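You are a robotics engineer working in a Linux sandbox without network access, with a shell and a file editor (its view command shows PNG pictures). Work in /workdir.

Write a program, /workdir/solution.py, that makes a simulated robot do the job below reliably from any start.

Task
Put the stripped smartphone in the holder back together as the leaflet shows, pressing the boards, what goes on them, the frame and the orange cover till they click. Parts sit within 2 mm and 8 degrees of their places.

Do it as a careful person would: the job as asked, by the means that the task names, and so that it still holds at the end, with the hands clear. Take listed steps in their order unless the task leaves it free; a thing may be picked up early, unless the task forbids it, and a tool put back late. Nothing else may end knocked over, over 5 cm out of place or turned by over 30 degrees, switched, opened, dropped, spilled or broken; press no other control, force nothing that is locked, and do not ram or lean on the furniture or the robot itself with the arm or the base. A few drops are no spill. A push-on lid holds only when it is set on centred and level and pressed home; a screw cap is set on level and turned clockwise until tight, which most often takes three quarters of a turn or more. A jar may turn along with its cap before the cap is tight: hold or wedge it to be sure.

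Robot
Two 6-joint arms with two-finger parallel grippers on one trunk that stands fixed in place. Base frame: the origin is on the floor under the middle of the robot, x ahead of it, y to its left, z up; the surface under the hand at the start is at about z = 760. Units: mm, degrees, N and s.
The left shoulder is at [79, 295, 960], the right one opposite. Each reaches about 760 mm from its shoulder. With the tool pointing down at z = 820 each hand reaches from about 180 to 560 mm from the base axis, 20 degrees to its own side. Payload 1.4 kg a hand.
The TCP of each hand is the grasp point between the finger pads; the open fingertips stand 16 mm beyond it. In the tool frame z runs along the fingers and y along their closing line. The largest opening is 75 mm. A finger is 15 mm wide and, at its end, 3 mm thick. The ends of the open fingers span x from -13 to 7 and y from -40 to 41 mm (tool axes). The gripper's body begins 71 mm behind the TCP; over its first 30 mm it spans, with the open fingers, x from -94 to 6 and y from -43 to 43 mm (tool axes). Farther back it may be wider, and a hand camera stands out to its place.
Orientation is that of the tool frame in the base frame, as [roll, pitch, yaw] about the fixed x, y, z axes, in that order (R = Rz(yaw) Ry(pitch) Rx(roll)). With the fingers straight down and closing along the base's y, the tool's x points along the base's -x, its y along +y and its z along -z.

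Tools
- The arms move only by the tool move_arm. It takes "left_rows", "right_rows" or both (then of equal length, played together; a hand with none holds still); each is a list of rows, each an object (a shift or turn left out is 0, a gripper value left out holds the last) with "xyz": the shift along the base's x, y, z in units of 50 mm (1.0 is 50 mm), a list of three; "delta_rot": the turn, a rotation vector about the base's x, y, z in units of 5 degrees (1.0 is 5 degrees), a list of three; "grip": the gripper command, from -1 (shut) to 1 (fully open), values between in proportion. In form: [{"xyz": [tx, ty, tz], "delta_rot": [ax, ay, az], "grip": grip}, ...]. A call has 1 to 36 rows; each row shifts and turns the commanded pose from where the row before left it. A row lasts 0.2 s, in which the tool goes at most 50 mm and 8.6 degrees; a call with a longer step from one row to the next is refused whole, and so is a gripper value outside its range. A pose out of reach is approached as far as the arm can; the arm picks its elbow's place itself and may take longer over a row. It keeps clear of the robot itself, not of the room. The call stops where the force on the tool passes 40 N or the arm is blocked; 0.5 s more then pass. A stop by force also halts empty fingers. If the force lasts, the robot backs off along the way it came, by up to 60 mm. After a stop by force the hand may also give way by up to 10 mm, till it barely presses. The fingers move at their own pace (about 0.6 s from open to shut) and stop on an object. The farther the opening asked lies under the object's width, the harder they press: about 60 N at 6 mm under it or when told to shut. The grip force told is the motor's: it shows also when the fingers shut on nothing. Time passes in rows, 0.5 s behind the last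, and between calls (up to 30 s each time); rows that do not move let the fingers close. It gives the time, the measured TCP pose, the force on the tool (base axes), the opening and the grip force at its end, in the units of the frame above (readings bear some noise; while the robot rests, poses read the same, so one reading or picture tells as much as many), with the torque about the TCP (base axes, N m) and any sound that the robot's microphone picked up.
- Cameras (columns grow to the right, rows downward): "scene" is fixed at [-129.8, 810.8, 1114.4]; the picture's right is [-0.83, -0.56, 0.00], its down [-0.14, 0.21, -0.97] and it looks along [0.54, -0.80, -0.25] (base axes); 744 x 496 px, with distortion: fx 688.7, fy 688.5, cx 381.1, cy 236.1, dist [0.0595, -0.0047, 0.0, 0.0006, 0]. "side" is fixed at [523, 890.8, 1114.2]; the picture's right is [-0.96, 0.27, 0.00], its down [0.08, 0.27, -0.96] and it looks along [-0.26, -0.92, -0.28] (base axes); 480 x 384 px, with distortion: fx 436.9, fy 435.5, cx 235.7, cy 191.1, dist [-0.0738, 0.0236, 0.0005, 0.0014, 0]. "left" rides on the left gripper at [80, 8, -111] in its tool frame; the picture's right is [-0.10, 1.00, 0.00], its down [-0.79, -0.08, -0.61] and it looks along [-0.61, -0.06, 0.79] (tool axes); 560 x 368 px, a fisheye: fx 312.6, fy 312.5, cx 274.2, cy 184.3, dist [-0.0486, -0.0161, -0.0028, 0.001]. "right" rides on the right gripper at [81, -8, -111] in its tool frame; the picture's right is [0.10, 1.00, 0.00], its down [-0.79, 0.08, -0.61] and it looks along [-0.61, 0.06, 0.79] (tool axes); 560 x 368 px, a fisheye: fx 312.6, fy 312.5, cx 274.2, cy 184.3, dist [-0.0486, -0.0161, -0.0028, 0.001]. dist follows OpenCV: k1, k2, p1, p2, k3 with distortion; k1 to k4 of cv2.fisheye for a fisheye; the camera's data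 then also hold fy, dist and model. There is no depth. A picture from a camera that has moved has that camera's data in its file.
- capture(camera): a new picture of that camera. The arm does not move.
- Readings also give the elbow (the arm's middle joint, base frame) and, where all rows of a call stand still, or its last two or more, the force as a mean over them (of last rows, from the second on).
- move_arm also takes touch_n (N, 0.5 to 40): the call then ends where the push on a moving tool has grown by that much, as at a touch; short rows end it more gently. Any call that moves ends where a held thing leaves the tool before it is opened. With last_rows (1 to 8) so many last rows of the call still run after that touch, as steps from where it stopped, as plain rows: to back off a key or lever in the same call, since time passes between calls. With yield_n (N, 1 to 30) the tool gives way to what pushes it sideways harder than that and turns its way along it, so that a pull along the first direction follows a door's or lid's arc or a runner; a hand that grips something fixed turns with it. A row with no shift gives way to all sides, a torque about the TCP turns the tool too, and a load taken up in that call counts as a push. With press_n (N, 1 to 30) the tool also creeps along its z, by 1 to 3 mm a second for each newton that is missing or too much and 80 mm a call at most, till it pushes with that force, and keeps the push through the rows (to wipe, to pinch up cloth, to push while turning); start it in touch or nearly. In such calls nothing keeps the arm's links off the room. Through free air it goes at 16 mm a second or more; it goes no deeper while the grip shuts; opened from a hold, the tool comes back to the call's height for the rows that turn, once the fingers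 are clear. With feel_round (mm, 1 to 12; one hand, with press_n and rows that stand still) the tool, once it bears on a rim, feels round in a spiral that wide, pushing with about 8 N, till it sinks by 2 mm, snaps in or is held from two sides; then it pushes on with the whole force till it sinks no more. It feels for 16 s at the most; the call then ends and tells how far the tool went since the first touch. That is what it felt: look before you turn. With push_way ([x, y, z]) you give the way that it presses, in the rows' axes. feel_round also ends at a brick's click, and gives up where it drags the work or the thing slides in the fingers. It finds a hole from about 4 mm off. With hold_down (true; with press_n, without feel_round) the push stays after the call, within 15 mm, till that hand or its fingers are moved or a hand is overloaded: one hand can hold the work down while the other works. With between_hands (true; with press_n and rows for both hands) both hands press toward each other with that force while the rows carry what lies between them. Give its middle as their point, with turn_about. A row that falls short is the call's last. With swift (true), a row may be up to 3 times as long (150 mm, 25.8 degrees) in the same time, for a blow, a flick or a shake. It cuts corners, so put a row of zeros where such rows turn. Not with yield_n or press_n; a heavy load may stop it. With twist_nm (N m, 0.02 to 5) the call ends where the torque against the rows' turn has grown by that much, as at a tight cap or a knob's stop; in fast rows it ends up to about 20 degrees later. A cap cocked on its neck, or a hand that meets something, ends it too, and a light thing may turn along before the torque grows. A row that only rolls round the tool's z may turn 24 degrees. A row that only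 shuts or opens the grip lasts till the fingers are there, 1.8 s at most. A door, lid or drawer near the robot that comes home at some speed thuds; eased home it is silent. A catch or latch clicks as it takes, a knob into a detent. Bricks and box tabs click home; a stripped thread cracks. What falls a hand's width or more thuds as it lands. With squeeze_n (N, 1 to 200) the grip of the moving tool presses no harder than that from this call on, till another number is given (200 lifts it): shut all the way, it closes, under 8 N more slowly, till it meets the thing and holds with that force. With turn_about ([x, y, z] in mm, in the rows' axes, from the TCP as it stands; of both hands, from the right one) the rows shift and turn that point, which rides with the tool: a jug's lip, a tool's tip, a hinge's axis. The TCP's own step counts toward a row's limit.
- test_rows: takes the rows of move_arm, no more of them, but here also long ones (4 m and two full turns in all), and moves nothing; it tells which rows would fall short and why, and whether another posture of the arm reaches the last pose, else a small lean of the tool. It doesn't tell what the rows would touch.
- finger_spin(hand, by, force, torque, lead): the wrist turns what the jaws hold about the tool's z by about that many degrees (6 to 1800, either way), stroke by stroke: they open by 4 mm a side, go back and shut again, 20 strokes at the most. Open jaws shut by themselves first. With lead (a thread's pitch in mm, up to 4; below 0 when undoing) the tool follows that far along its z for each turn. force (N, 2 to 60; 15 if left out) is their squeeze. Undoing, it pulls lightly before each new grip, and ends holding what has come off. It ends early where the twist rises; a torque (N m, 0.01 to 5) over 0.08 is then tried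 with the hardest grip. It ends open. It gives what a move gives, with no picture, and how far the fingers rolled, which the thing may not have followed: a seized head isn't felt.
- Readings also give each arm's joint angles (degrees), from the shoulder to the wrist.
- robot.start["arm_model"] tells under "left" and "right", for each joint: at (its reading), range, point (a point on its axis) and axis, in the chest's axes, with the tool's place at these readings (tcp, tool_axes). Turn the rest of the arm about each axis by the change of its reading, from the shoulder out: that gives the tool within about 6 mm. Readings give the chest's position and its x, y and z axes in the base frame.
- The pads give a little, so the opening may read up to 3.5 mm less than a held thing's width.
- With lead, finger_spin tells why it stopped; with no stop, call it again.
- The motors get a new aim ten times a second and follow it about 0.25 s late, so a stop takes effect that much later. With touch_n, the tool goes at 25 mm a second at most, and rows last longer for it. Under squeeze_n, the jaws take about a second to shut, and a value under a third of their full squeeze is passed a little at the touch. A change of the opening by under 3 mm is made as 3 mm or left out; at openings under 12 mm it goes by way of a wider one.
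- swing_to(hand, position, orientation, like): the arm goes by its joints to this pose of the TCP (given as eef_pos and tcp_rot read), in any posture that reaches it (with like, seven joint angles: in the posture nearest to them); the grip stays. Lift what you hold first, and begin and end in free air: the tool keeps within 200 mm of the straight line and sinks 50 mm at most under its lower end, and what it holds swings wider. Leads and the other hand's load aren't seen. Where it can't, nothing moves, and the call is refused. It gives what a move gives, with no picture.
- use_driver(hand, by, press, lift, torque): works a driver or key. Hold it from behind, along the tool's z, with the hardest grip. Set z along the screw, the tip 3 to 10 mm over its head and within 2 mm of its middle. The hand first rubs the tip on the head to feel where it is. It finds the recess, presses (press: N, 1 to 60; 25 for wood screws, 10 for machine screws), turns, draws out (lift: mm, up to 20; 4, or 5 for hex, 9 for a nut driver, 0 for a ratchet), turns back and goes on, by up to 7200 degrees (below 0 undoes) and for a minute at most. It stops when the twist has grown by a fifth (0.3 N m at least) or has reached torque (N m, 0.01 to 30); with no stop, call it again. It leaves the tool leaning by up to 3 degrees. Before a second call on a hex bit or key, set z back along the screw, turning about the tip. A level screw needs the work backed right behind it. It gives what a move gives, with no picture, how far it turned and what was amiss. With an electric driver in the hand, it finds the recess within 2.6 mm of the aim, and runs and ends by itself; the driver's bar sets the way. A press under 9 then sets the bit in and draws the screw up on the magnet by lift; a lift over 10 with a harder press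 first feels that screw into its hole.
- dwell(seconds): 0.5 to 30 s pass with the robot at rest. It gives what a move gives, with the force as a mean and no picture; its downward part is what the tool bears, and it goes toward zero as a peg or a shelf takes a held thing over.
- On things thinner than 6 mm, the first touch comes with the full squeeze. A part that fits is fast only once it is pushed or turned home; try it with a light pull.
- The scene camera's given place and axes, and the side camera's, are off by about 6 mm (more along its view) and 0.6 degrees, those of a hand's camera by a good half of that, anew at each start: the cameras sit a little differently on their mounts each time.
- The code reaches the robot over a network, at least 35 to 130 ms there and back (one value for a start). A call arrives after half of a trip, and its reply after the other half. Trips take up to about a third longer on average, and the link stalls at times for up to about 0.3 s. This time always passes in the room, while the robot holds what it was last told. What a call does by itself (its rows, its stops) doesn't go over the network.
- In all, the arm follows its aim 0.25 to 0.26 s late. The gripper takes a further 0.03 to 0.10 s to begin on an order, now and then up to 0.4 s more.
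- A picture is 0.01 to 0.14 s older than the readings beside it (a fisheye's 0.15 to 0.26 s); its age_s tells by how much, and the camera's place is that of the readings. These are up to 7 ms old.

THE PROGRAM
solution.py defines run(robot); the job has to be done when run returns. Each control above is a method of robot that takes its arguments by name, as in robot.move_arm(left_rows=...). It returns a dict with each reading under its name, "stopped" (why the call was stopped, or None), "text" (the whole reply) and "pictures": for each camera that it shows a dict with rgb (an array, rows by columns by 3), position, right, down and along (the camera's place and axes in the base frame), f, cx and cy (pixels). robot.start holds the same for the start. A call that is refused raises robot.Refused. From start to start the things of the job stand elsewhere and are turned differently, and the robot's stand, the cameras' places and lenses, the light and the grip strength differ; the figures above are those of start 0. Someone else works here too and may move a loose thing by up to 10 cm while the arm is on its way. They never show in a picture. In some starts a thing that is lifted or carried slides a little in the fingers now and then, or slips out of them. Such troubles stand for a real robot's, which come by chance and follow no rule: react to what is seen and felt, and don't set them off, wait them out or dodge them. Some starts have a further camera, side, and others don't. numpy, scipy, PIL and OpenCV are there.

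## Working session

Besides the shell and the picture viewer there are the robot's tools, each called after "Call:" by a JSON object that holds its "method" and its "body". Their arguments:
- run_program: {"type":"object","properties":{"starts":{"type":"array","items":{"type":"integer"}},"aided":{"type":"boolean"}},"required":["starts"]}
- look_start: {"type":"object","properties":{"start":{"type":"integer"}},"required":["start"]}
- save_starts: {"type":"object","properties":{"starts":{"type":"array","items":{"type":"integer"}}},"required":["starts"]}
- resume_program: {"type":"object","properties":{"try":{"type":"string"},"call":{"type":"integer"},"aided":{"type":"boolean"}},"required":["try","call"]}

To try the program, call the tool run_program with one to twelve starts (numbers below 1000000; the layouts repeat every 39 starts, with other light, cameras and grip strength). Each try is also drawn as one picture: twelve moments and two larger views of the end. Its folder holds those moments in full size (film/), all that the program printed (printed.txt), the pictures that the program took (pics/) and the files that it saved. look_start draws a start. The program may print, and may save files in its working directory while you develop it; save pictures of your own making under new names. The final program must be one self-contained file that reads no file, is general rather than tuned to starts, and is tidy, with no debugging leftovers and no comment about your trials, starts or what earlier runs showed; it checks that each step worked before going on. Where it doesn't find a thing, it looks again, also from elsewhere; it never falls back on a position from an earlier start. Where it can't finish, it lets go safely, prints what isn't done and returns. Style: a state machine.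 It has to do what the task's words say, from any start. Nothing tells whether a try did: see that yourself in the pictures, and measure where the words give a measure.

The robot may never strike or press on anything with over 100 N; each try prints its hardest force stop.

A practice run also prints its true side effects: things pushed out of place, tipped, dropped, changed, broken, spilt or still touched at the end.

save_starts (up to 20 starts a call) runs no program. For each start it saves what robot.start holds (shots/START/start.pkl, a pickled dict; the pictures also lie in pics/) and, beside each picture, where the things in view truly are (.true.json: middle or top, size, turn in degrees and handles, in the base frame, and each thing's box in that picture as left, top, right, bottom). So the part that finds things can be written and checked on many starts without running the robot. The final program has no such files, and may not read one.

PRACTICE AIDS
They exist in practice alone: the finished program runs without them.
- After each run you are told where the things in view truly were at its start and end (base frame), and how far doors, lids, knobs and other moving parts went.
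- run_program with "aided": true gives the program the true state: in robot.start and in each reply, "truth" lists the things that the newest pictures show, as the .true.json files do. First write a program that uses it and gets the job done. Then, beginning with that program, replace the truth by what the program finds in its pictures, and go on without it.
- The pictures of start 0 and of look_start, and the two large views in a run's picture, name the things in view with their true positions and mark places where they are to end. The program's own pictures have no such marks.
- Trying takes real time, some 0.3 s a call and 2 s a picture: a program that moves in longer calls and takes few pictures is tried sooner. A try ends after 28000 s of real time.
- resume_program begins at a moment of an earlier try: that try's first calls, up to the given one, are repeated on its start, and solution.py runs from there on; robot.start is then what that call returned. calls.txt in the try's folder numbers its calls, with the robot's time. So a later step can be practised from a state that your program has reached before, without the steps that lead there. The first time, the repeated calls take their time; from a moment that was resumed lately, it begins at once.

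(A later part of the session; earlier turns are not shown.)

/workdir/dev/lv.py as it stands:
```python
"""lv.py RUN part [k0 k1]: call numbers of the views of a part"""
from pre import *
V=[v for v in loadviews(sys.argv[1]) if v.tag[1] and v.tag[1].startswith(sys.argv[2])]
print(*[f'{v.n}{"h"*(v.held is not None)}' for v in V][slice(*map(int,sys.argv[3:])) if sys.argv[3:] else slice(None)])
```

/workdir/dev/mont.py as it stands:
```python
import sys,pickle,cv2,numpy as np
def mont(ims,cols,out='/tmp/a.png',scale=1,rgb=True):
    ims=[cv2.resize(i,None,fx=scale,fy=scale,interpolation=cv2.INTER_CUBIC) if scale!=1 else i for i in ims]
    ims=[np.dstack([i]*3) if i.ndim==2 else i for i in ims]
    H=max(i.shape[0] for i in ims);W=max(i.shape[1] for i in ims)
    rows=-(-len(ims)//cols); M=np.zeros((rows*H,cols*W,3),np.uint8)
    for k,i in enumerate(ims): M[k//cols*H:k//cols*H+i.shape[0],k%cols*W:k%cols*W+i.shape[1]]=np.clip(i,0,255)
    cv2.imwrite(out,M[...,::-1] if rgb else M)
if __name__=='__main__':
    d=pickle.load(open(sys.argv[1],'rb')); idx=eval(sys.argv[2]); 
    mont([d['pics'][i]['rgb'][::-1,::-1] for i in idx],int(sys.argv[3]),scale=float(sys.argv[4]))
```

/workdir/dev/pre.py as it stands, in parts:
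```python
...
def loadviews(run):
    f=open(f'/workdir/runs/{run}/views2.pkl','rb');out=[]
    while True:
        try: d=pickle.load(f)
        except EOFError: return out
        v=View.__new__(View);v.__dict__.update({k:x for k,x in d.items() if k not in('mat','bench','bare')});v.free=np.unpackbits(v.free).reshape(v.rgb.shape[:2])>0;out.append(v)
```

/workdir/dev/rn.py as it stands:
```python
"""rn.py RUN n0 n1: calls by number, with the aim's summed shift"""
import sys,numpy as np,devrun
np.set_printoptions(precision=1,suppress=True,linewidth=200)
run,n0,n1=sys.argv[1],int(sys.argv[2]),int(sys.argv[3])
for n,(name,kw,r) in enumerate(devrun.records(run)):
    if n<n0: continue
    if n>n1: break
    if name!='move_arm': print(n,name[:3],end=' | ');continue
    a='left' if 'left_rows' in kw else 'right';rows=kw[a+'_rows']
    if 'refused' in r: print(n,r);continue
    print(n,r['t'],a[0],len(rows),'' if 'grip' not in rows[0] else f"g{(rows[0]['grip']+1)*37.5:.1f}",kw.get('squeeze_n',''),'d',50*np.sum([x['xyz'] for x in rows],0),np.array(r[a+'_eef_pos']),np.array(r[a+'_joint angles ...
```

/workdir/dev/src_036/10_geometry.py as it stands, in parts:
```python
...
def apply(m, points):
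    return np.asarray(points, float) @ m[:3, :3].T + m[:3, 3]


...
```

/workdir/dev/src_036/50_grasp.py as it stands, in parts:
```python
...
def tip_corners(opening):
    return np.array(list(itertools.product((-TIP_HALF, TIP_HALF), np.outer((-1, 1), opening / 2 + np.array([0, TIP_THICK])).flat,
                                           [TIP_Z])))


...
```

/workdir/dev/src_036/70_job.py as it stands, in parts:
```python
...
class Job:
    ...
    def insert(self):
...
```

```bash
cd /workdir/dev; cat vs.py | head -30; ./lv.py 2>/dev/null; python lv.py 036_start292 link | head -30; sed -n 14,40p /workdir/runs/036_start308/calls.txt | cut -c1-260
```

```text
"""vs.py RUN n n .. [RUN n ..]: the middle of the views with these call numbers"""
from pre import *
from mont import mont
ims=[];full='-f' in sys.argv
for a in sys.argv[1:]:
    if a=='-f': continue
    if 'start' in a: V={v.n:v for v in loadviews(a)};continue
    im=V[int(a)].rgb;im=cv2.resize(im,None,fx=.8,fy=.8,interpolation=cv2.INTER_AREA) if full else cv2.resize(im[95:275,160:385],None,fx=2,fy=2,interpolation=cv2.INTER_CUBIC)
    im=np.clip(im*1.3,0,255).astype(np.uint8);cv2.putText(im,a,(2,13),0,.5,(255,255,0),1);ims.append(im)
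mont(ims,4)
786 789 791 794 796 799 804 806h 809h 819 821 823 825 850 850 850 850 850 850 850 850 850 850 850 850 855 857 859 884 884 884 884 884 884 884 884 884 884 884 884 887 889 891 893 895 897 922 922 922 922 922 922 922 922 922 922 922 922 925 927 929
14 18.6 s capture
15 23.2 s move_arm
16 27.7 s move_arm
17 27.8 s capture
18 29.6 s move_arm
19 29.6 s capture
20 31.6 s move_arm
21 31.7 s capture
22 33.2 s move_arm
23 33.3 s capture
24 35.5 s move_arm
25 35.5 s capture
26 37.7 s move_arm
27 37.8 s capture
28 70.3 s move_arm
29 71.1 s move_arm
30 71.9 s move_arm
31 73.0 s move_arm
32 73.8 s move_arm
33 74.5 s move_arm
34 75.5 s move_arm
35 76.3 s move_arm
36 77.1 s move_arm
37 78.0 s move_arm
38 78.8 s move_arm
39 79.6 s move_arm
40 80.6 s move_arm
```

```bash
cd /workdir/dev; python vs.py -f 036_start292 794 796 799 804 806 809 819 821; cat devrun.py | head -70; python rn.py 036_start308 26 32
```

```text
"""dev harness: loads src/*.py into one namespace, records every call"""
import glob,pickle,os,time,sys,traceback
sys.path.insert(0,'/workdir/dev')
def load(d='/workdir/dev/src'):
    import types
    m=types.ModuleType('sol');sys.modules['sol']=m
    for f in sorted(glob.glob(d+'/*.py')): exec(compile(open(f).read(),f,'exec'),m.__dict__)
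    return m
class Rec:
    def __init__(s,robot):
        s.robot=robot;s.start=robot.start;s.Refused=robot.Refused;s.n=0;s.f=open('rec.pkl','wb');s.put('start',{},robot.start);s.t=0;s.truth=robot.start.get('truth')
    def put(s,name,kw,r): pickle.dump((name,kw,r),s.f);s.f.flush()
    def __getattr__(s,name):
        def call(**kw):
            s.n+=1
            try: r=getattr(s.robot,name)(**kw)
            except s.Refused as e: s.put(name,kw,{'refused':str(e)}); raise
            s.t=r.get('t',s.t);s.put(name,kw,r)
            if r.get('truth'): s.truth=r['truth']
            return r
        return call
def records(run):
    f=open(f'/workdir/runs/{run}/rec.pkl','rb')
    while True:
        try: yield pickle.load(f)
        except EOFError: return
def startno(): return int(os.getcwd().split('start')[-1].split('_')[0])
class Stub:
    def __init__(s,start): s.start={k:v for k,v in start.items()}
26 37.7 r 8 g45.0  d [112.4  66.1  -0.1] [415.7  56.  867. ] [45.2 47.9 62.3 51.2 95.  16.9] F [-2.9 -2.9 -1.6] w 44.5 0.0  
27 cap | 28 70.3 r 14 g75.0  d [-160.   228.5  -59.6] [268.4 273.6 841.8] [70.2 59.5 52.3 30.3 90.  -2. ] F [-2.7 -7.3 -0.4] w 74.5 0.1  
29 71.1 r 5 g75.0  d [-12.3  12.  -29.3] [268.1 273.7 842. ] [70.2 59.5 52.3 30.3 90.  -2. ] F [-1.8 -5.3  0.5] w 74.5 0.1  
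30 71.9 r 5 g75.0  d [-12.   11.9 -29.5] [268.1 273.8 842. ] [70.2 59.5 52.3 30.3 90.  -2. ] F [-1.8 -5.7 -0.8] w 74.5 0.0  
31 73.0 r 5 g75.0  d [-12.   11.8 -29.5] [268.1 273.8 842. ] [70.2 59.5 52.3 30.3 90.  -2. ] F [-0.5 -5.1  0.8] w 74.5 0.1  
32 73.8 r 5 g75.0  d [-12.   11.8 -29.5] [268.  273.9 842. ] [70.2 59.5 52.3 30.3 90.  -2. ] F [-1.7 -4.8 -0.2] w 74.5 0.1  
```

View /tmp/a.png

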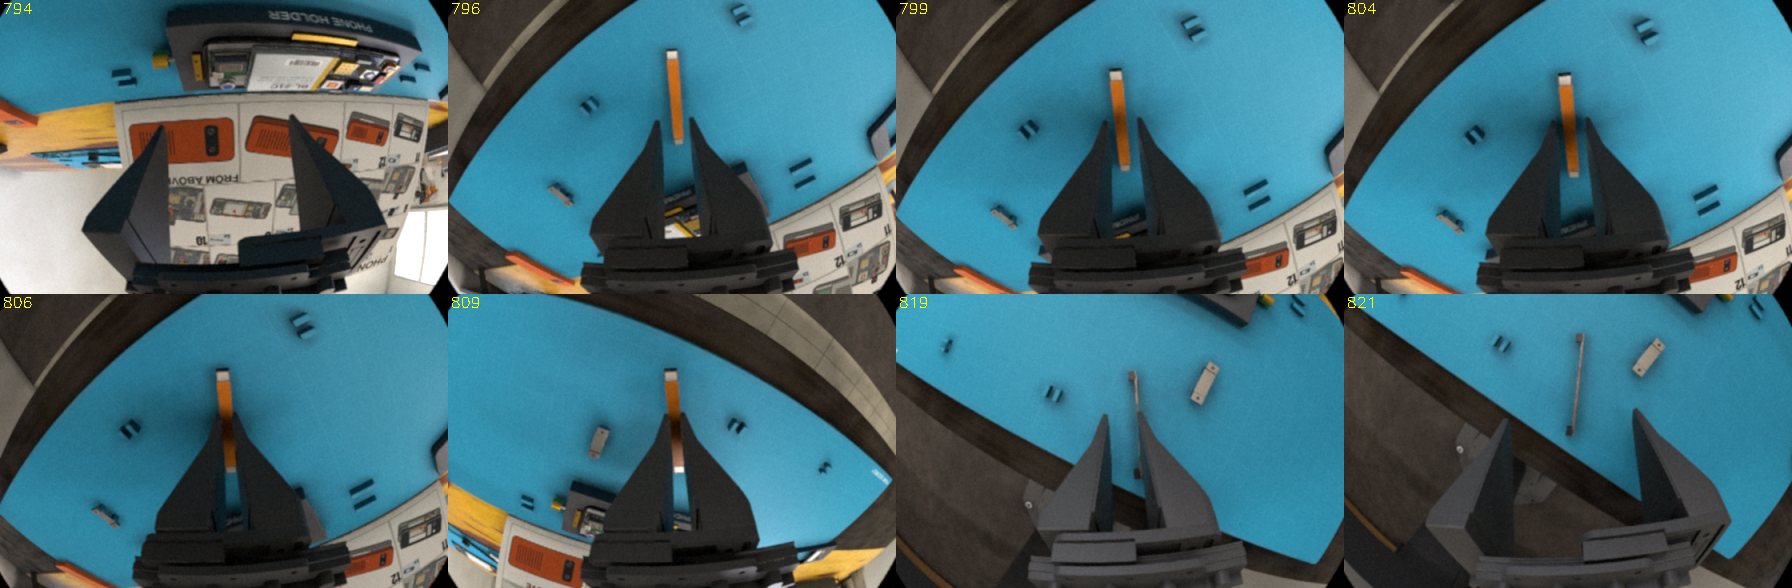

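```bash
cd /workdir/dev; python rn.py 036_start292 805 819; for f in /workdir/runs/03[2356]*/log.txt; do awk -v f=$(basename $(dirname $f)) '/^== /{st=$2;p=$3} /^TROUBLE/{print f, st, p, substr($0,9,75)}' $f; done | grep -v "nowhere\|308 EXA" | sort -k4,8 | cut -c1-130
```

```text
805 1157.9 l 7 g0.0 20 d [0. 0. 0.] [440.7 112.9 784. ] [26.2 56.4 66.8 59.1 88.7 -4.9] F [-0.2  0.  -0.5] w 5.9 21.7  
806 cap | 807 1160.2 l 8   d [ 0.1  0.4 21.5] [440.9 112.7 807.2] [26.2 53.9 65.9 62.  88.7 -5. ] F [ 1.1 -0.3  0.4] w 5.9 21.0  
808 1164.3 l 17   d [ -32.5 -109.2    1.1] [411.3   5.1 810.2] [34.8 56.7 59.9 65.5 88.9 61.5] F [ 4.8 -4.   0. ] w 5.9 20.8  
809 cap | 810 1166.2 l 6   d [ -1.8  -3.4 -14.7] [405.1   3.  786.9] [35.4 58.2 62.6 61.9 88.8 61.5] F [ 3.5 -2.6 -1.2] w 5.9 22.0  
811 1167.5 l 3   d [ 4.4 -1.3  3.7] [410.6   0.9 796.5] [35.2 56.9 62.6 61.5 88.7 61.7] F [-5.2  3.1 -0.2] w 5.9 21.2  
812 1168.6 l 3   d [-1.1  0.8 -4.4] [409.2   0.  792.6] [35.2 58.  61.7 62.  88.3 61.6] F [-5.6  3.2 -0.9] w 5.9 21.6  
813 1170.8 l 8   d [  0.   -0.1 -13.1] [408.7   0.1 784. ] [35.2 58.8 62.1 61.1 88.3 61.7] F [ 4.1 -2.   3.1] w 5.9 21.4  
814 1172.0 l 3   d [-2.4  1.6  2.5] [408.4   0.1 784. ] [35.3 58.8 62.2 61.1 88.3 61.6] F [ 4.1 -1.8  0.9] w 5.9 22.2  
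815 1174.1 l 5 g17.0 10 d [0. 0. 0.] [408.3   0.2 783.9] [35.3 58.6 62.4 60.9 88.3 61.7] F [ 3.9 -2.2  0.4] w 17.0 0.1  
816 1176.3 l 8   d [ 1.5 -1.1 19.9] [408.7   0.5 803.1] [35.2 56.9 61.3 63.5 88.3 61.8] F [-2.2  2.   0.2] w 17.0 0.0  
817 1180.9 l 20 g17.0  d [-52.4  61.7  90.8] [357.   62.6 888.8] [ 45.4  35.7  79.6  65.5  99.1 -24.6] F [ 4.3 -4.8  0.1] w 17.0 0.1  
818 1185.5 l 20   d [ 57.5 -65.6 -90.5] [414.1  -2.1 799.5] [ 55.   50.6  83.5  45.2 118.  -98.4] F [ 1.2 -4.2 -0.5] w 17.0 0.0  
819 cap | 032_start207 INSERT headphone the left arm doesn't reach that far None
035_start270 PICK main the left arm doesn't reach that far None
035_start270 PICK main the left arm doesn't reach that far None
036_start301 INSERT battery the left arm doesn't reach that far None
032_start200 INSERT earpiece the left hand met something stopped in row 2 (left hand): the arm was block
033_start210 PICK mid the left hand met something stopped in row 3 (left hand): the arm was block
033_start224 PRESS connector the left hand met something stopped in row 3 (left hand): the held thing le
033_start225 INSERT wide the left hand met something stopped in row 2 (left hand): the arm was block
033_start225 INSERT wide the left hand met something stopped in row 2 (left hand): the arm was block
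033_start225 INSERT wide the left hand met something stopped in row 2 (left hand): the arm was block
035_start265 INSERT selfie the left hand met something stopped in row 2 (left hand): the arm was block
035_start267 PICK headphone the left hand met something stopped in row 3 (left hand): the force on the 
035_start267 PICK headphone the left hand met something stopped in row 3 (left hand): the force on the 
036_start309 INSERT headphone the left hand met something stopped in row 18 (left hand): the arm was bloc
033_start210 PICK vibration the part slipped out of the fingers stopped in row 5 (right hand): the held
033_start228 PICK rear the part slipped out of the fingers None
035_start267 INSERT link the part slipped out of the fingers None
036_start303 INSERT link the part slipped out of the fingers stopped in row 3 (left hand): the held 
036_start310 INSERT battery the part slipped out of the fingers stopped in row 6 (left hand): the held 
032_start202 EXAMINE earpiece the right arm can't get to its goal None
036_start309 SURVEY main the right arm can't get to its goal None
036_start294 INSERT vibration the right arm doesn't reach that far None
032_start198 PICK link the right hand met something stopped in row 2 (right hand): the force on th
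033_start209 PICK connector the right hand met something stopped in row 3 (right hand): the force on th
033_start209 PICK connector the right hand met something stopped in row 3 (right hand): the force on th
033_start209 PICK loudspeaker the right hand met something stopped in row 2 (right hand): the force on th
033_start209 PICK loudspeaker the right hand met something stopped in row 3 (right hand): the force on th
```

```bash
cd /workdir/dev; cat > /tmp/t3.py <<'E'
import sys; sys.path.insert(0,'/workdir/dev')
from pre import *
import glob
V={v.n:v for v in loadviews('036_start292')}
for n in(796,809,819): print(n,apply(V[n].hand,tip_corners(17)).round(1)[[0,3,4,7]].tolist())
# heights at the first look of each pick
H=[]
for run in sorted(glob.glob('/workdir/runs/036*')):
    run=run.split('/')[-1]
    vs=loadviews(run)
    print(run, sorted(round(float(apply(v.hand,tip_corners(20))[:,2].min()),0) for v in vs if getattr(v,'tag',None) is None)[:0], [k for k in vars(vs[20])] if run.endswith('287') else '')
E
python /tmp/t3.py | head -5; cat pre.py; grep -n "def keep" -A14 src/*.py
```

```text
796 [[-115.6, 54.8, 31.3], [-106.6, 72.4, 31.4], [-126.3, 60.3, 31.1], [-117.3, 77.8, 31.2]]
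809 [[-139.7, -41.3, 27.5], [-149.6, -24.3, 27.7], [-150.0, -47.4, 27.5], [-159.9, -30.3, 27.7]]
819 [[-152.9, -32.9, 21.0], [-142.8, -49.8, 21.0], [-143.9, -27.5, 26.9], [-133.8, -44.5, 27.0]]
036_start287 [] ['rgb', 'focal', 'centre', 'dist', 'fisheye', 'camera', 'q', 'opening', 'hand', 'target', 'tag', 'n', 'held', 'mount', 'part', 'free', 'share', 'matched']
036_start292 [] 
import sys; sys.path.insert(0,'/workdir/dev')
import devrun,pickle,time
from truth import truth
S=devrun.load(); globals().update({k:v for k,v in S.__dict__.items() if not k.startswith('__')})
np.set_printoptions(precision=2,suppress=True,linewidth=200)
_f={}
def P(*a):
    if 'log' not in _f: _f['log']=open('log.txt','w')
    print(*[round(x,2) if isinstance(x,float) else x for x in a],file=_f['log'],flush=True)
def tw(m): return to_twist(m)*[1,1,1,57.3,57.3,57.3]
OUT=[]
def flush(n=0):
    if 'v' not in _f: _f['v']=open('views2.pkl','wb')
    while len(OUT)>n: v=OUT.pop(0);pickle.dump({k:x for k,x in v.__dict__.items() if k not in('tints','fit','free','bare','shades','ceiling','mat','bench','usual')}|{'free':np.packbits(v.free),'share':v.fit.share,'matched':v.fit.matched},_f['v'])
    _f['v'].flush()
def keep(v,job):
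    v.tag=(job.arm.name,job.part and job.part.name);v.n=getattr(v,'n',job.robot.n);v.held=job.held if job.arm.gripped else None;v.mount=job.arm.mount;OUT.append(v);flush(3)
    if v.fit.share<.45: P('  (bench share',v.fit.share,v.fit.matched,'call',v.n,')')
S.log,S.keep,S.tw,S.time,S.DEV_CHECK=P,keep,tw,time,False
def loadviews(run):
    f=open(f'/workdir/runs/{run}/views2.pkl','rb');out=[]
    while True:
        try: d=pickle.load(f)
        except EOFError: return out
        v=View.__new__(View);v.__dict__.update({k:x for k,x in d.items() if k not in('mat','bench','bare')});v.free=np.unpackbits(v.free).reshape(v.rgb.shape[:2])>0;out.append(v)
```

```bash
cd /workdir/dev; python lv.py 036_start303 link; n=$(python lv.py 036_start303 link | tr ' ' '\n' | grep h | head -1 | tr -d h); python rn.py 036_start303 $((n-1)) $((n+12))
```

```text
902 904 906 908 910 913 919 921h 924h 926h 930 932 934 942 944 946 956 958 960 971 973
920 1344.0 l 7 g0.0 20 d [0. 0. 0.] [442.4 310.  782.8] [-5.2 58.2 67.4 67.8 85.4 15.4] F [-0.3 -0.4  0.2] w 6.1 17.8  
921 cap | 922 1346.4 l 8   d [-0.   0.4 22.1] [443.  310.5 804.7] [-5.3 56.1 66.2 71.  85.3 15.4] F [-0.5 -0.8  0.5] w 6.1 18.0  
923 1351.8 l 24   d [ 160.9 -238.9   15.1] [603.9  72.5 823. ] [ 15.4  69.5  36.6  59.5  78.5 101.9] F [-6.8  2.1 -1.6] w 6.1 17.8  
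924 cap | 925 1353.5 l 5   d [ 0.9 -1.7 -5.9] [605.2  69.3 814.5] [ 15.1  69.4  39.6  55.6  76.6 101.6] F [ 6.  -1.5  0.4] w 6.1 17.9  
926 cap | 927 1354.8 l 3   d [ 0.7  3.  -1.6] [604.7  69.8 815.2] [ 14.8  69.5  39.6  55.6  75.5 101. ] F [ 1.2 -0.5 -1. ] w 0.0 43.1 stopped in row 3 (left hand): the held thing left the tool; the comman 
928 1356.7 l 6   d [-0.1  0.1 15. ] [605.   70.2 831.5] [ 14.7  68.8  37.3  58.6  75.4 101. ] F [-6.   1.7  0.3] w 0.0 42.9  
929 1359.0 l 7 g75.0 45 d [0. 0. 0.] [605.3  70.4 832.3] [ 14.7  68.9  36.8  58.9  75.4 101. ] F [-4.2  0.3  0.6] w 74.5 0.0  
930 cap | 931 1363.8 l 20 g75.0  d [-4.8  8.8  9.8] [598.8  80.3 836.1] [22.2 58.3 53.2 37.2 89.3 -3.5] F [0.6 0.4 0.4] w 74.5 0.0  
932 cap | 933 1367.2 l 7 g64.0  d [  6.3 -10.1 -18.4] [607.   68.8 822.3] [ 25.9  56.8  62.3  24.2 105.2  17.4] F [ 3.1 -2.5  0.2] w 64.1 0.1  
```

```bash
cd /workdir/dev; ./pl '036_start298*' vibration 1500;  ./pl '036_start298*' charging 2600; grep -n "bench share" /workdir/runs/036_start298/log.txt | head -20 | tr '\n' ' '
```

```text
036_start298  hold (right, 0, -90, -3) shut -1.35 out 2.16 3.0 L [-0.43 -0.86 -0.3] yaw 0.5 L [-0.95 -0.58 0.68] yaw -0.7 cornered [-1. -1.] [1.16 -0.13 -0.08] yaw -0.8 level [-5.57 -1.98 -0.13 1.29 1.04 0.25] L [0.25 -0.43 -0.3] yaw 0.6 cornered [1. -1.] [-1.83 -1.54 -1.57] yaw 0.5 L [-0.57 -0.3 -0.17] yaw -0.5 cornered [1. 1.] [-1.27 3.57 -0.63] yaw -0.1 L [-1.46 -0.55 -0.3] yaw 0.7 =LAY_DOWN O 0-0 hold (right, 0, -90, -2) shut -1.25 out 4.91 3.0 L [-0.32 0.69 -0.3] yaw 0.7 cornered [-1. 1.] [0.36 -0.51 -1.63] yaw 1.0 level [-0.68 0.08 -1.24 -0.04 -0.18 -0.3] O 0-0 S 0.88 [-0.44 0.53 0.01 -0.01 -0.01 0.]
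036_start298  hold (right, 0, -90, -2) shut -1.1 out 3.78 3.3 L [-0.67 -0.45 -0.3] yaw 0.1 L [-1.1 0.77 0.24] yaw 0.1 L [-1.27 0.3 0.02] yaw -0.0 L [0.71 -1.24 -0.04] yaw -0.4 cornered [-1. -1.] [2.9 1.84 0.62] yaw -0.3 L [0.81 -0.2 1.34] yaw -0.2 =LAY_DOWN O 0-0 hold (right, 1, 0, 1) shut -1.2 out 3.33 2.7 L [-0.89 -0.87 0.53] yaw -0.3 cornered [-1. -1.] [4.54 1.8 1.1] yaw -0.1 L [-0.47 -0.81 1.54] yaw -0.1 L [0.08 -0.07 1.53] yaw -0.1 L [0.07 0.06 -0.3] yaw -0.2 cornered [-1. -1.] [4.96 2.85 0.51] yaw 0.2 L [-0.76 0.41 1.34] yaw -0.1 =LAY_DOWN O 0-0 hold (right, 1, 0, 2) shut -1.2 out 2.48 2.7 L [-0.49 -1.51 1.09] yaw -0.0 cornered [1. 1.] [4.82 1.49 1.86] yaw 0.3 L [-0.04 0.35 1.43] yaw 0.2 L [-0.23 -0.51 0.37] yaw 0.2 L [-0.53 -0.1 0.21] yaw -0.1 cornered [-1. -1.] [3.92 3.67 0.8] yaw 0.1 L [1.07 -0.63 -0.3] yaw -0.2 =LAY_DOWN O 0-0 hold (right, 0, 90, 1) shut -1.3 out 3.49 3.3 L [-0.21 1.02 0.3] yaw -0.0 L [-1.52 -0.53 -0.3] yaw 0.1 L [0.22 0.4 0.13] yaw 0.1 L [-1.54 -0.3 -0.3] yaw -0.1 cornered [-1. -1.] [3.95 2.61 0.22] yaw -0.2 L [-0.99 -0.63 0.84] yaw -0.2 =LAY_DOWN O 0-0 hold (right, 0, -90, -3) shut -1.4 out 4.88 3.3 L [0.32 0.85 2.48] yaw -0.3 L [0.66 1.51 1.48] yaw 0.4 cornered [1. -1.] [1.36 2.09 1.21] yaw -0.4 level [1.82 -2.34 2. 1.15 0.15 0.15] L [0.72 0.51 1.14] yaw 0.2 L [1.21 0.43 0.09] yaw 0.0 L [0.31 0.99 1.21] yaw -0.0 =LAY_DOWN O 0-0 hold (right, 0, 90, 2) shut -1.3 out 3.84 3.3 L [-0.01 -0.53 1.6] yaw 0.2 L [0.45 -0.12 1.5] yaw 0.2 L [0.19 -0.52 1.86] yaw -0.3 cornered [-1. -1.] [3.6 -0.9 1.72] yaw -0.4 L [0.09 -0.9 1.59] yaw -0.4 L [-1. -0.54 1.79] yaw 0.0 =LAY_DOWN O 0-0 hold (right, 1, 0, 3) shut -1.2 out 2.91 2.7 L [0.3 -1.92 0.56] yaw 0.2 cornered [1. 1.] [3.4 2.06 1.78] yaw 0.4 L [-2.53 1.04 1.08] yaw 0.6 L [1.16 0.66 1.47] yaw -0.0 L [-2.23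 -0.37 1.72] yaw -0.1 L [0.87 -1.1 1.26] yaw -0.3 L [-1.91 -0.32 2.22] yaw 0.3 cornered [1. 1.] [1.42 1.09 1.57] yaw 0.5 level [1.17 1.05 2.58 -0.93 -0.01 0.5] P False P False O 0-0 S 0.20 [2.2 2.96 0.94 8.16 7.13 -8.36] S 0.57 [1.7 2.02 1.07 14.42 6.17 0.73] =RUB rubbed [-0.27 -1.] [-1.06 -2.53 -0.72] rubbed [-0.27 -1.] [-2.07 -5.52 -0.62] S 0.70 [0.87 -1.32 1.11 13.59 4.97 0.59] =RUB rubbed [-1. -0.07] [-3.59 -0.67 -0.88] S 0.68 [-0.83 -2.61 0.97 13.74 5.15 -0.44] hold (right, 0, -90, 1) spot on holder 0.83 0.59 [-0.14 -0.14 -0.19 1.04 0.71 0.07] shut -1.3 out 3.58 3.3 =LAY_DOWN O 0-0 hold (right, 1, 0, 1) shut -1.2 out 2.16 2.7 L [0.72 -0.31 2.36] yaw -0.4 cornered [-1. -1.] [3.83 0.6 1.78] yaw -0.5 L [-0.02 -0.23 2.55] yaw 0.0 L [0.39 -0.28 0.52] yaw -0.2 L [0.33 -0.46 1.69] yaw 0.0 
363:  (bench share 0.44 182.65 call 883 ) 365:  (bench share 0.44 182.01 call 888 ) 398:  (bench share 0.38 147.68 call 970 ) 400:  (bench share 0.44 152.23 call 974 ) 402:  (bench share 0.4 138.7 call 979 ) 405:  (bench share 0.4 151.06 call 981 ) 415:  (bench share 0.44 176.38 call 1000 ) 417:  (bench share 0.43 175.06 call 1004 ) 472:  (bench share 0.33 64.26 call 1136 ) 474:  (bench share 0.32 61.42 call 1139 ) 477:  (bench share 0.33 62.52 call 1141 ) 
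```

```bash
cd /workdir/dev; python lv.py 036_start298 vibration; python lv.py 036_start298 charging | cut -c1-700; cat zv.py
```

```text
190 193 204 206h 210h 212h 216h 229h 235h 241h 244h 247h 252h 271h 275h 279h 292h 297h 301h 314h 323 325 328 330h 334h 338h 343h 355h 358h 363 365
367 369 371 373 375 379 381 383h 386h 388h 392h 408h 415h 430h 438h 448h 452h 458h 462h 466h 474h 482 484 488 491 495 498 502 504h 507h 511h 518h 523h 527h 530h 538h 542h 551h 558h 564h 567h 572h 577h 586 589 593 595h 598h 601h 607h 614h 618h 623h 632h 635h 646h 651h 659h 664h 667h 674h 683 687 691 693h 696h 699h 705h 714h 719h 727h 735h 744h 750h 755h 758h 763h 772h 779 782 785 787h 791h 794h 800h 809h 813h 822h 825h 831h 836h 847h 850h 862h 866h 873h 881 883 888 890h 893h 895h 899h 906h 913h 923h 927h 934h 938h 942h 950h 954h 962h 970 974 979 981h 984h 986h 990h 997h 1000h 1004h 1014h 1017h 1031h 1040h 1047h 1057h 1063h 1072h 1075h 1082 1084 1086 1088 1090 1097 1099 1101 1109 1111 1113 111
"""zv.py RUN n..: holder region with the seated outline of the chassis drawn in"""
from pre import *
from mont import mont
ims=[]
for a in sys.argv[1:]:
    if 'start' in a: V={v.n:v for v in loadviews(a)};continue
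    v=V[int(a)];im=cv2.resize(np.clip(v.rgb*1.4,0,255).astype(np.uint8),None,fx=2.2,fy=2.2,interpolation=cv2.INTER_CUBIC)
    pts=np.vstack([Shape((59.5,140.5),(0,0),None,corner=9).rim(4)[0]]);pts=np.column_stack([pts,np.full(len(pts),21.6)])
    for P_,c in ((pts,(255,0,255)),(BENCH_EDGES[::3,:3],(0,255,0))):
        for x,y in v.pixels(P_): cv2.circle(im,(int(x*2.2+.6),int(y*2.2+.6)),1,c,-1)
    im=im[:480,:900];cv2.putText(im,a,(2,13),0,.5,(255,255,0),1);ims.append(im)
mont(ims,2)
```

```bash
cd /workdir/dev; python zv.py 036_start298 210 241 271 275 373 408
```

```text
(no output)
```

View /tmp/a.png

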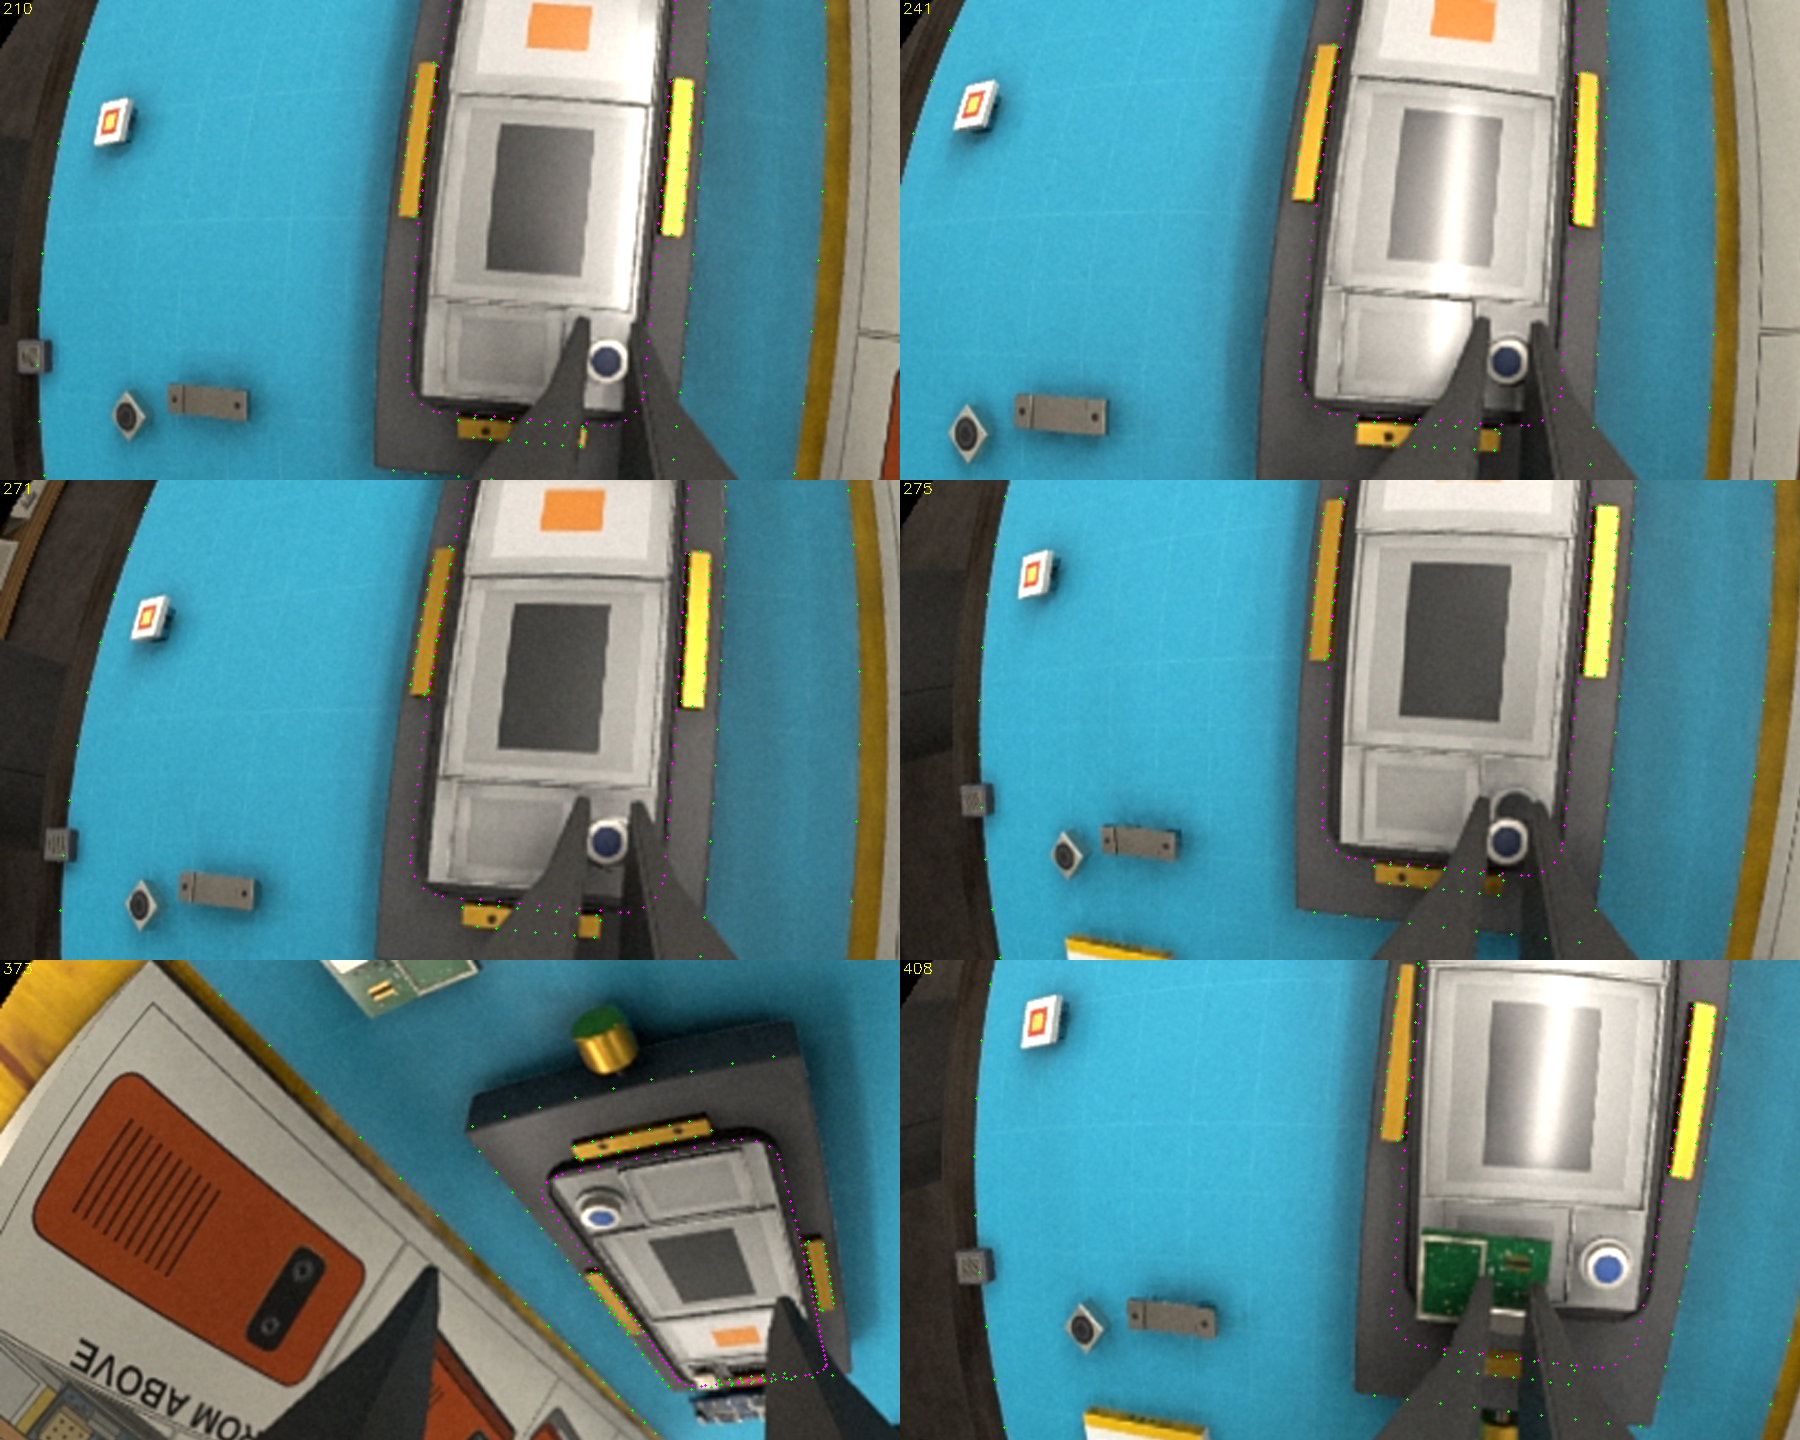

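```bash
cd /workdir/dev; grep -A14 "== INSERT charging" /workdir/runs/036_start298/log.txt | head -16; python rn.py 036_start298 386 409; python zv.py 036_start298 388 392
```

```text
== INSERT charging board t 587.1 cpu 69
  q [ 16.77  52.05  70.54  53.03  74.8  113.1 ]
  held share 0.64 like 0.16 [ 0.    0.5  -0.04  5.22 -0.29 -0.35]
  settled 1.19
  landed 2 [ 0.69 -0.14  4.37] -> [-0.67 -0.45 -0.3 ] yaw 0.1
  dragged 0 [-1.03 -0.59 -0.15  0.66  1.25  4.97]
  slid 1 [-0.53  0.13  1.18 10.07] [ 1.38 10.07]
  held share 0.67 like 0.17 [ 0.12  0.21  0.13  2.19 -0.37  0.35]
  landed 5 [ 0.08 -0.1   2.82] -> [-1.1   0.77  0.24] yaw 0.1
  dragged 1 [-0.54 -0.33  0.51  5.28]
  slid 0 [-1.98  0.48  0.54  1.57  1.94  2.81 27.18] [27.18  5.29]
  held share 0.69 like 0.16 [-0.02  0.16  0.19  1.91 -0.43  0.25]
  landed 6 [0.28 0.18 2.98] -> [-1.27  0.3   0.02] yaw -0.0
  dragged 0 [0.7 4.5]
  slid 1 [0.14] [6.03 0.14]
--
386 cap | 387 591.8 r 8   d [-2.1  1.7 -2.7] [514.8 -73.6 816. ] [ 17.4  55.6  63.8  59.7  75.8 113.2] F [-0.5  0.3  0.8] w 7.9 44.1  
388 cap | 389 594.0 r 6   d [-1.2  1.4 -2. ] [513.5 -72.4 814.1] [ 19.   57.6  59.   64.2  80.4 113.3] F [-0.7 -0.7 -0.2] w 7.9 43.8  
390 595.2 r 3   d [ 0.1  0.1 -0.9] [514.3 -72.3 813.5] [ 19.1  57.6  59.1  64.   80.6 113.5] F [ 0.6 -0.5  0.1] w 7.9 43.4  
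391 596.9 r 5   d [-0.   0.  -7.9] [513.1 -73.1 807.5] [ 19.   58.   59.6  63.3  80.5 113.5] F [ 1.2 -0.8  0.9] w 7.9 43.5  
392 cap | 393 598.1 r 2   d [ -9.   -8.9 -15.3] [513.4 -74.4 806.3] [ 18.9  58.   59.9  63.2  80.8 113.6] F [2.  0.8 5.1] w 7.9 43.6  
394 599.1 r 2   d [12.4 -0.7 -2.3] [515.1 -75.5 805.8] [ 18.8  58.1  59.8  62.9  80.9 113.8] F [-3.5 -2.6  3.2] w 7.9 44.2  
395 600.2 r 2   d [ 4.7 -0.6 -3.1] [515.5 -75.4 805.7] [ 18.8  58.1  59.8  62.8  80.9 113.9] F [-1.5 -0.9  5.6] w 7.9 44.4  
396 601.2 r 2   d [ 4.7 -0.7 -3. ] [515.9 -75.6 805.6] [ 18.7  58.1  59.8  62.8  80.9 114. ] F [-6.1 -1.4  6.2] w 7.9 43.2  
397 602.2 r 2   d [ 5.2 -0.6 -1.8] [516.7 -75.8 805.6] [ 18.7  58.3  59.5  62.9  80.9 114. ] F [-5.1 -2.1  6.5] w 7.9 44.0  
398 603.3 r 2   d [ 6.4 -0.2  1.8] [517.2 -75.9 805.6] [ 18.7  58.3  59.5  62.9  81.  114.2] F [-8.1 -0.8  7.7] w 7.9 43.6  
399 604.3 r 2   d [ 6.3 -0.2  2. ] [520.6 -74.1 805.4] [ 18.7  58.3  59.5  61.8  80.8 114.3] F [-10.9  -2.2   7.8] w 7.9 44.0  
400 605.4 r 2   d [-27.6  12.3   2.6] [517.7 -70.7 805.9] [ 19.1  58.3  59.6  62.1  80.4 114.1] F [-4.5 -3.1  4.3] w 7.7 43.8  
401 606.4 r 2   d [-0.1  4.5 -0. ] [517.6 -70.1 806. ] [ 19.1  58.3  59.5  62.1  80.3 114.1] F [-5.2 -2.6  3.7] w 7.7 43.7  
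402 607.4 r 2   d [-0.4  4.5 -0.1] [517.3 -69.1 806. ] [ 19.1  58.3  59.6  62.   80.2 114. ] F [-2.8 -1.8  4.4] w 7.7 44.2  
403 608.5 r 2   d [-0.4  4.5 -0. ] [517.3 -60.7 806.4] [ 19.8  58.4  59.8  60.8  79.3 114.1] F [-2.3 -1.5  5.6] w 7.7 43.8  
404 610.1 r 5   d [ 0.8 -2.3 27.1] [515.2 -62.1 810.8] [ 19.7  57.8  59.7  61.8  79.3 114. ] F [-0.3 -0.7 -0.7] w 7.7 44.1  
405 612.0 r 6   d [-1.5 -7.6  3.2] [515.  -68.5 818.2] [ 17.7  55.6  63.7  59.2  75.1 112.9] F [-0.9 -0.4  0.7] w 7.7 44.6  
406 613.2 r 3   d [-0.9 -0.7 -3. ] [512.8 -67.9 812.9] [ 17.7  56.3  63.7  59.1  74.6 112.4] F [-2.8 -1.1  0.2] w 7.7 43.9  
407 614.5 r 3   d [ 0.6 -1.2  0.8] [512.5 -68.8 813.6] [ 17.6  56.2  63.6  59.5  74.5 112.4] F [-6.  -2.6  0. ] w 7.7 43.7  
408 cap | 409 616.1 r 3   d [ 0.5 -0.9 -2.5] [514.9 -71.2 812.8] [ 17.6  56.6  62.7  60.1  75.7 113. ] F [-0.9 -0.4 -0.7] w 7.7 43.2  
```

View /tmp/a.png

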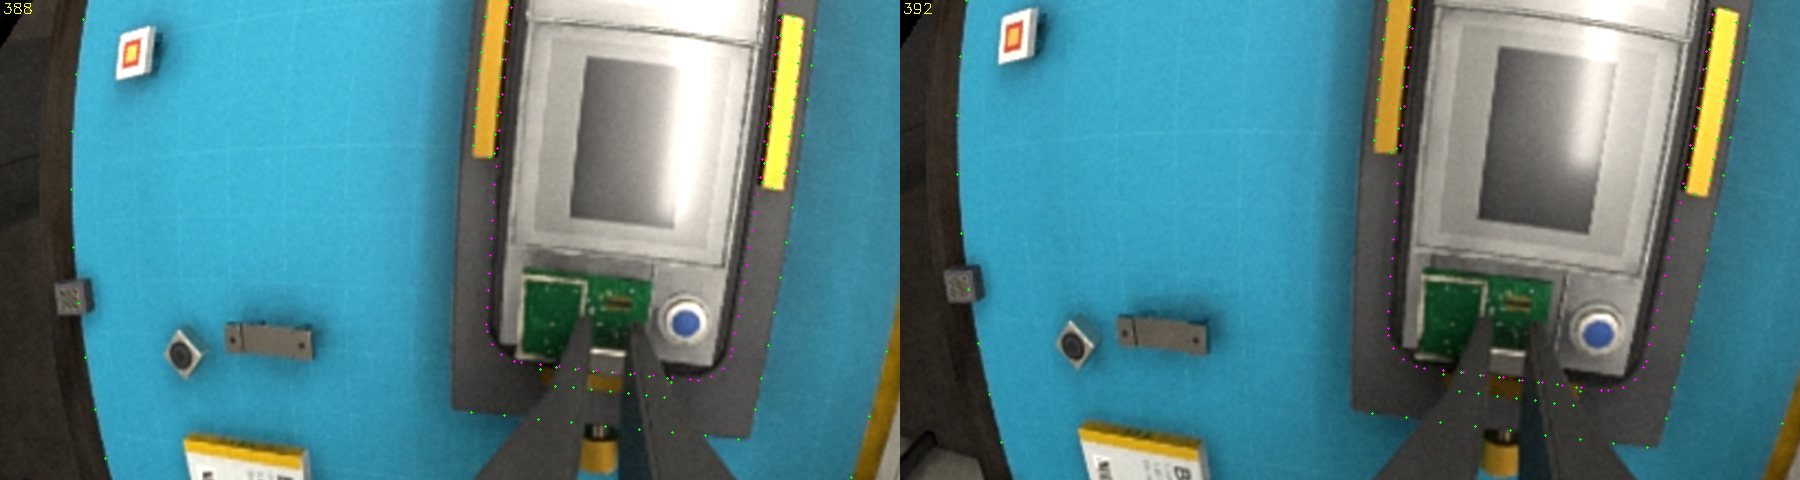

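```bash
cd /workdir/dev; grep -A10 "== AUDIT" /workdir/runs/036_start298/log.txt | head -12;grep -A45 "== INSERT vibration" /workdir/runs/036_start298/log.txt | head -34 | grep -v "held share"; grep -n "JAW\|HOLDER\b\|FLOOR_Z" src/20_shapes.py; python vs.py -f 036_start298 190 363 365 367 369 371 373 375
```

```text
== AUDIT charging board t 556.2 cpu 65
  fits [0.64 0.59 0.67 0.2  0.6 ] [ 0.91 -0.46 -0.17 -2.83 -1.03 -1.65]
  sight headphone module score 0.67 [ 0.55 -0.16  0.02 -0.01 -0.    0.74]
  fits [1.07 1.08 0.84 0.78 1.08] [ 0.67  0.5   0.05 -0.01  0.01  0.35]
  sight selfie camera score 1.08 [ 0.67  0.5   0.05 -0.01  0.01  0.35]
  fits [1.1  1.13 1.16 1.14 1.09] [-1.12  0.03  1.61  3.78  0.77 -0.18]
  sight earpiece score 1.16 [ 0.66  0.08  0.01 -0.    0.01 -0.64]
  fits [0.81 0.82 0.81 0.28 0.8 ] [-0.58  0.66  0.37  0.6  -0.25 -0.  ]
  sight vibration motor score 0.82 [-0.38  0.71  0.05 -0.01 -0.01 -0.  ]
== NEXT charging board t 567.9 cpu 66
== PLAN charging board t 567.9 cpu 66
== INSERT vibration motor t 340.3 cpu 59
  q [ 12.98  56.33  68.28  48.6   60.78 110.52]
  settled 0.49
  landed 2 [-0.1  -0.63  3.78] -> [-0.43 -0.86 -0.3 ] yaw 0.5
  dragged 0 [0.02 1.5  2.49]
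  slid 1 [-3.22 -1.42 -0.7   0.12  8.78] [10.12  8.78]
  landed 4 [-0.12 -0.67  3.24] -> [-0.95 -0.58  0.68] yaw -0.7
  dragged 1 [0.43 1.62]
  dragged 0 [1.2]
  cornered [-1. -1.] [ 1.16 -0.13 -0.08] yaw -0.8
  level [-5.57 -1.98 -0.13  1.29  1.04  0.25]
  settled 0.1
  landed 3 [ 0.39 -0.72  3.22] -> [ 0.25 -0.43 -0.3 ] yaw 0.6
  dragged 0 [-1.75 -1.54 -1.19 -0.78 -0.23 -0.    0.63  0.83]
  dragged 1 [-0.15  0.05  0.58  0.92  1.24  1.65  2.07  2.38]
  cornered [ 1. -1.] [-1.83 -1.54 -1.57] yaw 0.5
  landed 2 [ 0.26 -0.35  3.74] -> [-0.57 -0.3  -0.17] yaw -0.5
  dragged 1 [-2.45  2.25]
  dragged 0 [-4.21 -2.14 -1.6  -0.31  0.2   0.91  1.25  1.66]
  cornered [1. 1.] [-1.27  3.57 -0.63] yaw -0.1
  lift short 3.77 7.1
  settled 0.37
  landed 2 [ 0.46 -0.24  4.37] -> [-1.46 -0.55 -0.3 ] yaw 0.7
  dragged 0 [1.26]
  slid 1 [-1.37 -0.23  0.29  0.98  1.61 19.78] [18.06 19.78]
  lift short 5.46 7.1
== LAY_DOWN vibration motor t 470.6 cpu 61
  opened 9.75 0.0 [ 0.   -0.52 -0.1 ] {'snap': 0, 'pop': 0}
== NEXT vibration motor t 493.2 cpu 63
44:JAWS = [(30.9, 35.95, -21.25, 21.25), (-35.95, -30.9, -21.25, 21.25),
46:JAW_Z = 19.3
47:HOLDER = (39.92, 88.0, 15.58)
48:FLOOR_Z = 19.5
57:MAT_AREA, HOLDER_AREA = (np.eye(4), MAT), (shift(z=FLOOR_Z), (-34, 34, -76, 76))
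62:    x, y, z = HOLDER
64:    rows = [outline(*jaw, JAW_Z, YELLOW - DARK, gap=1.5) for jaw in JAWS]
```

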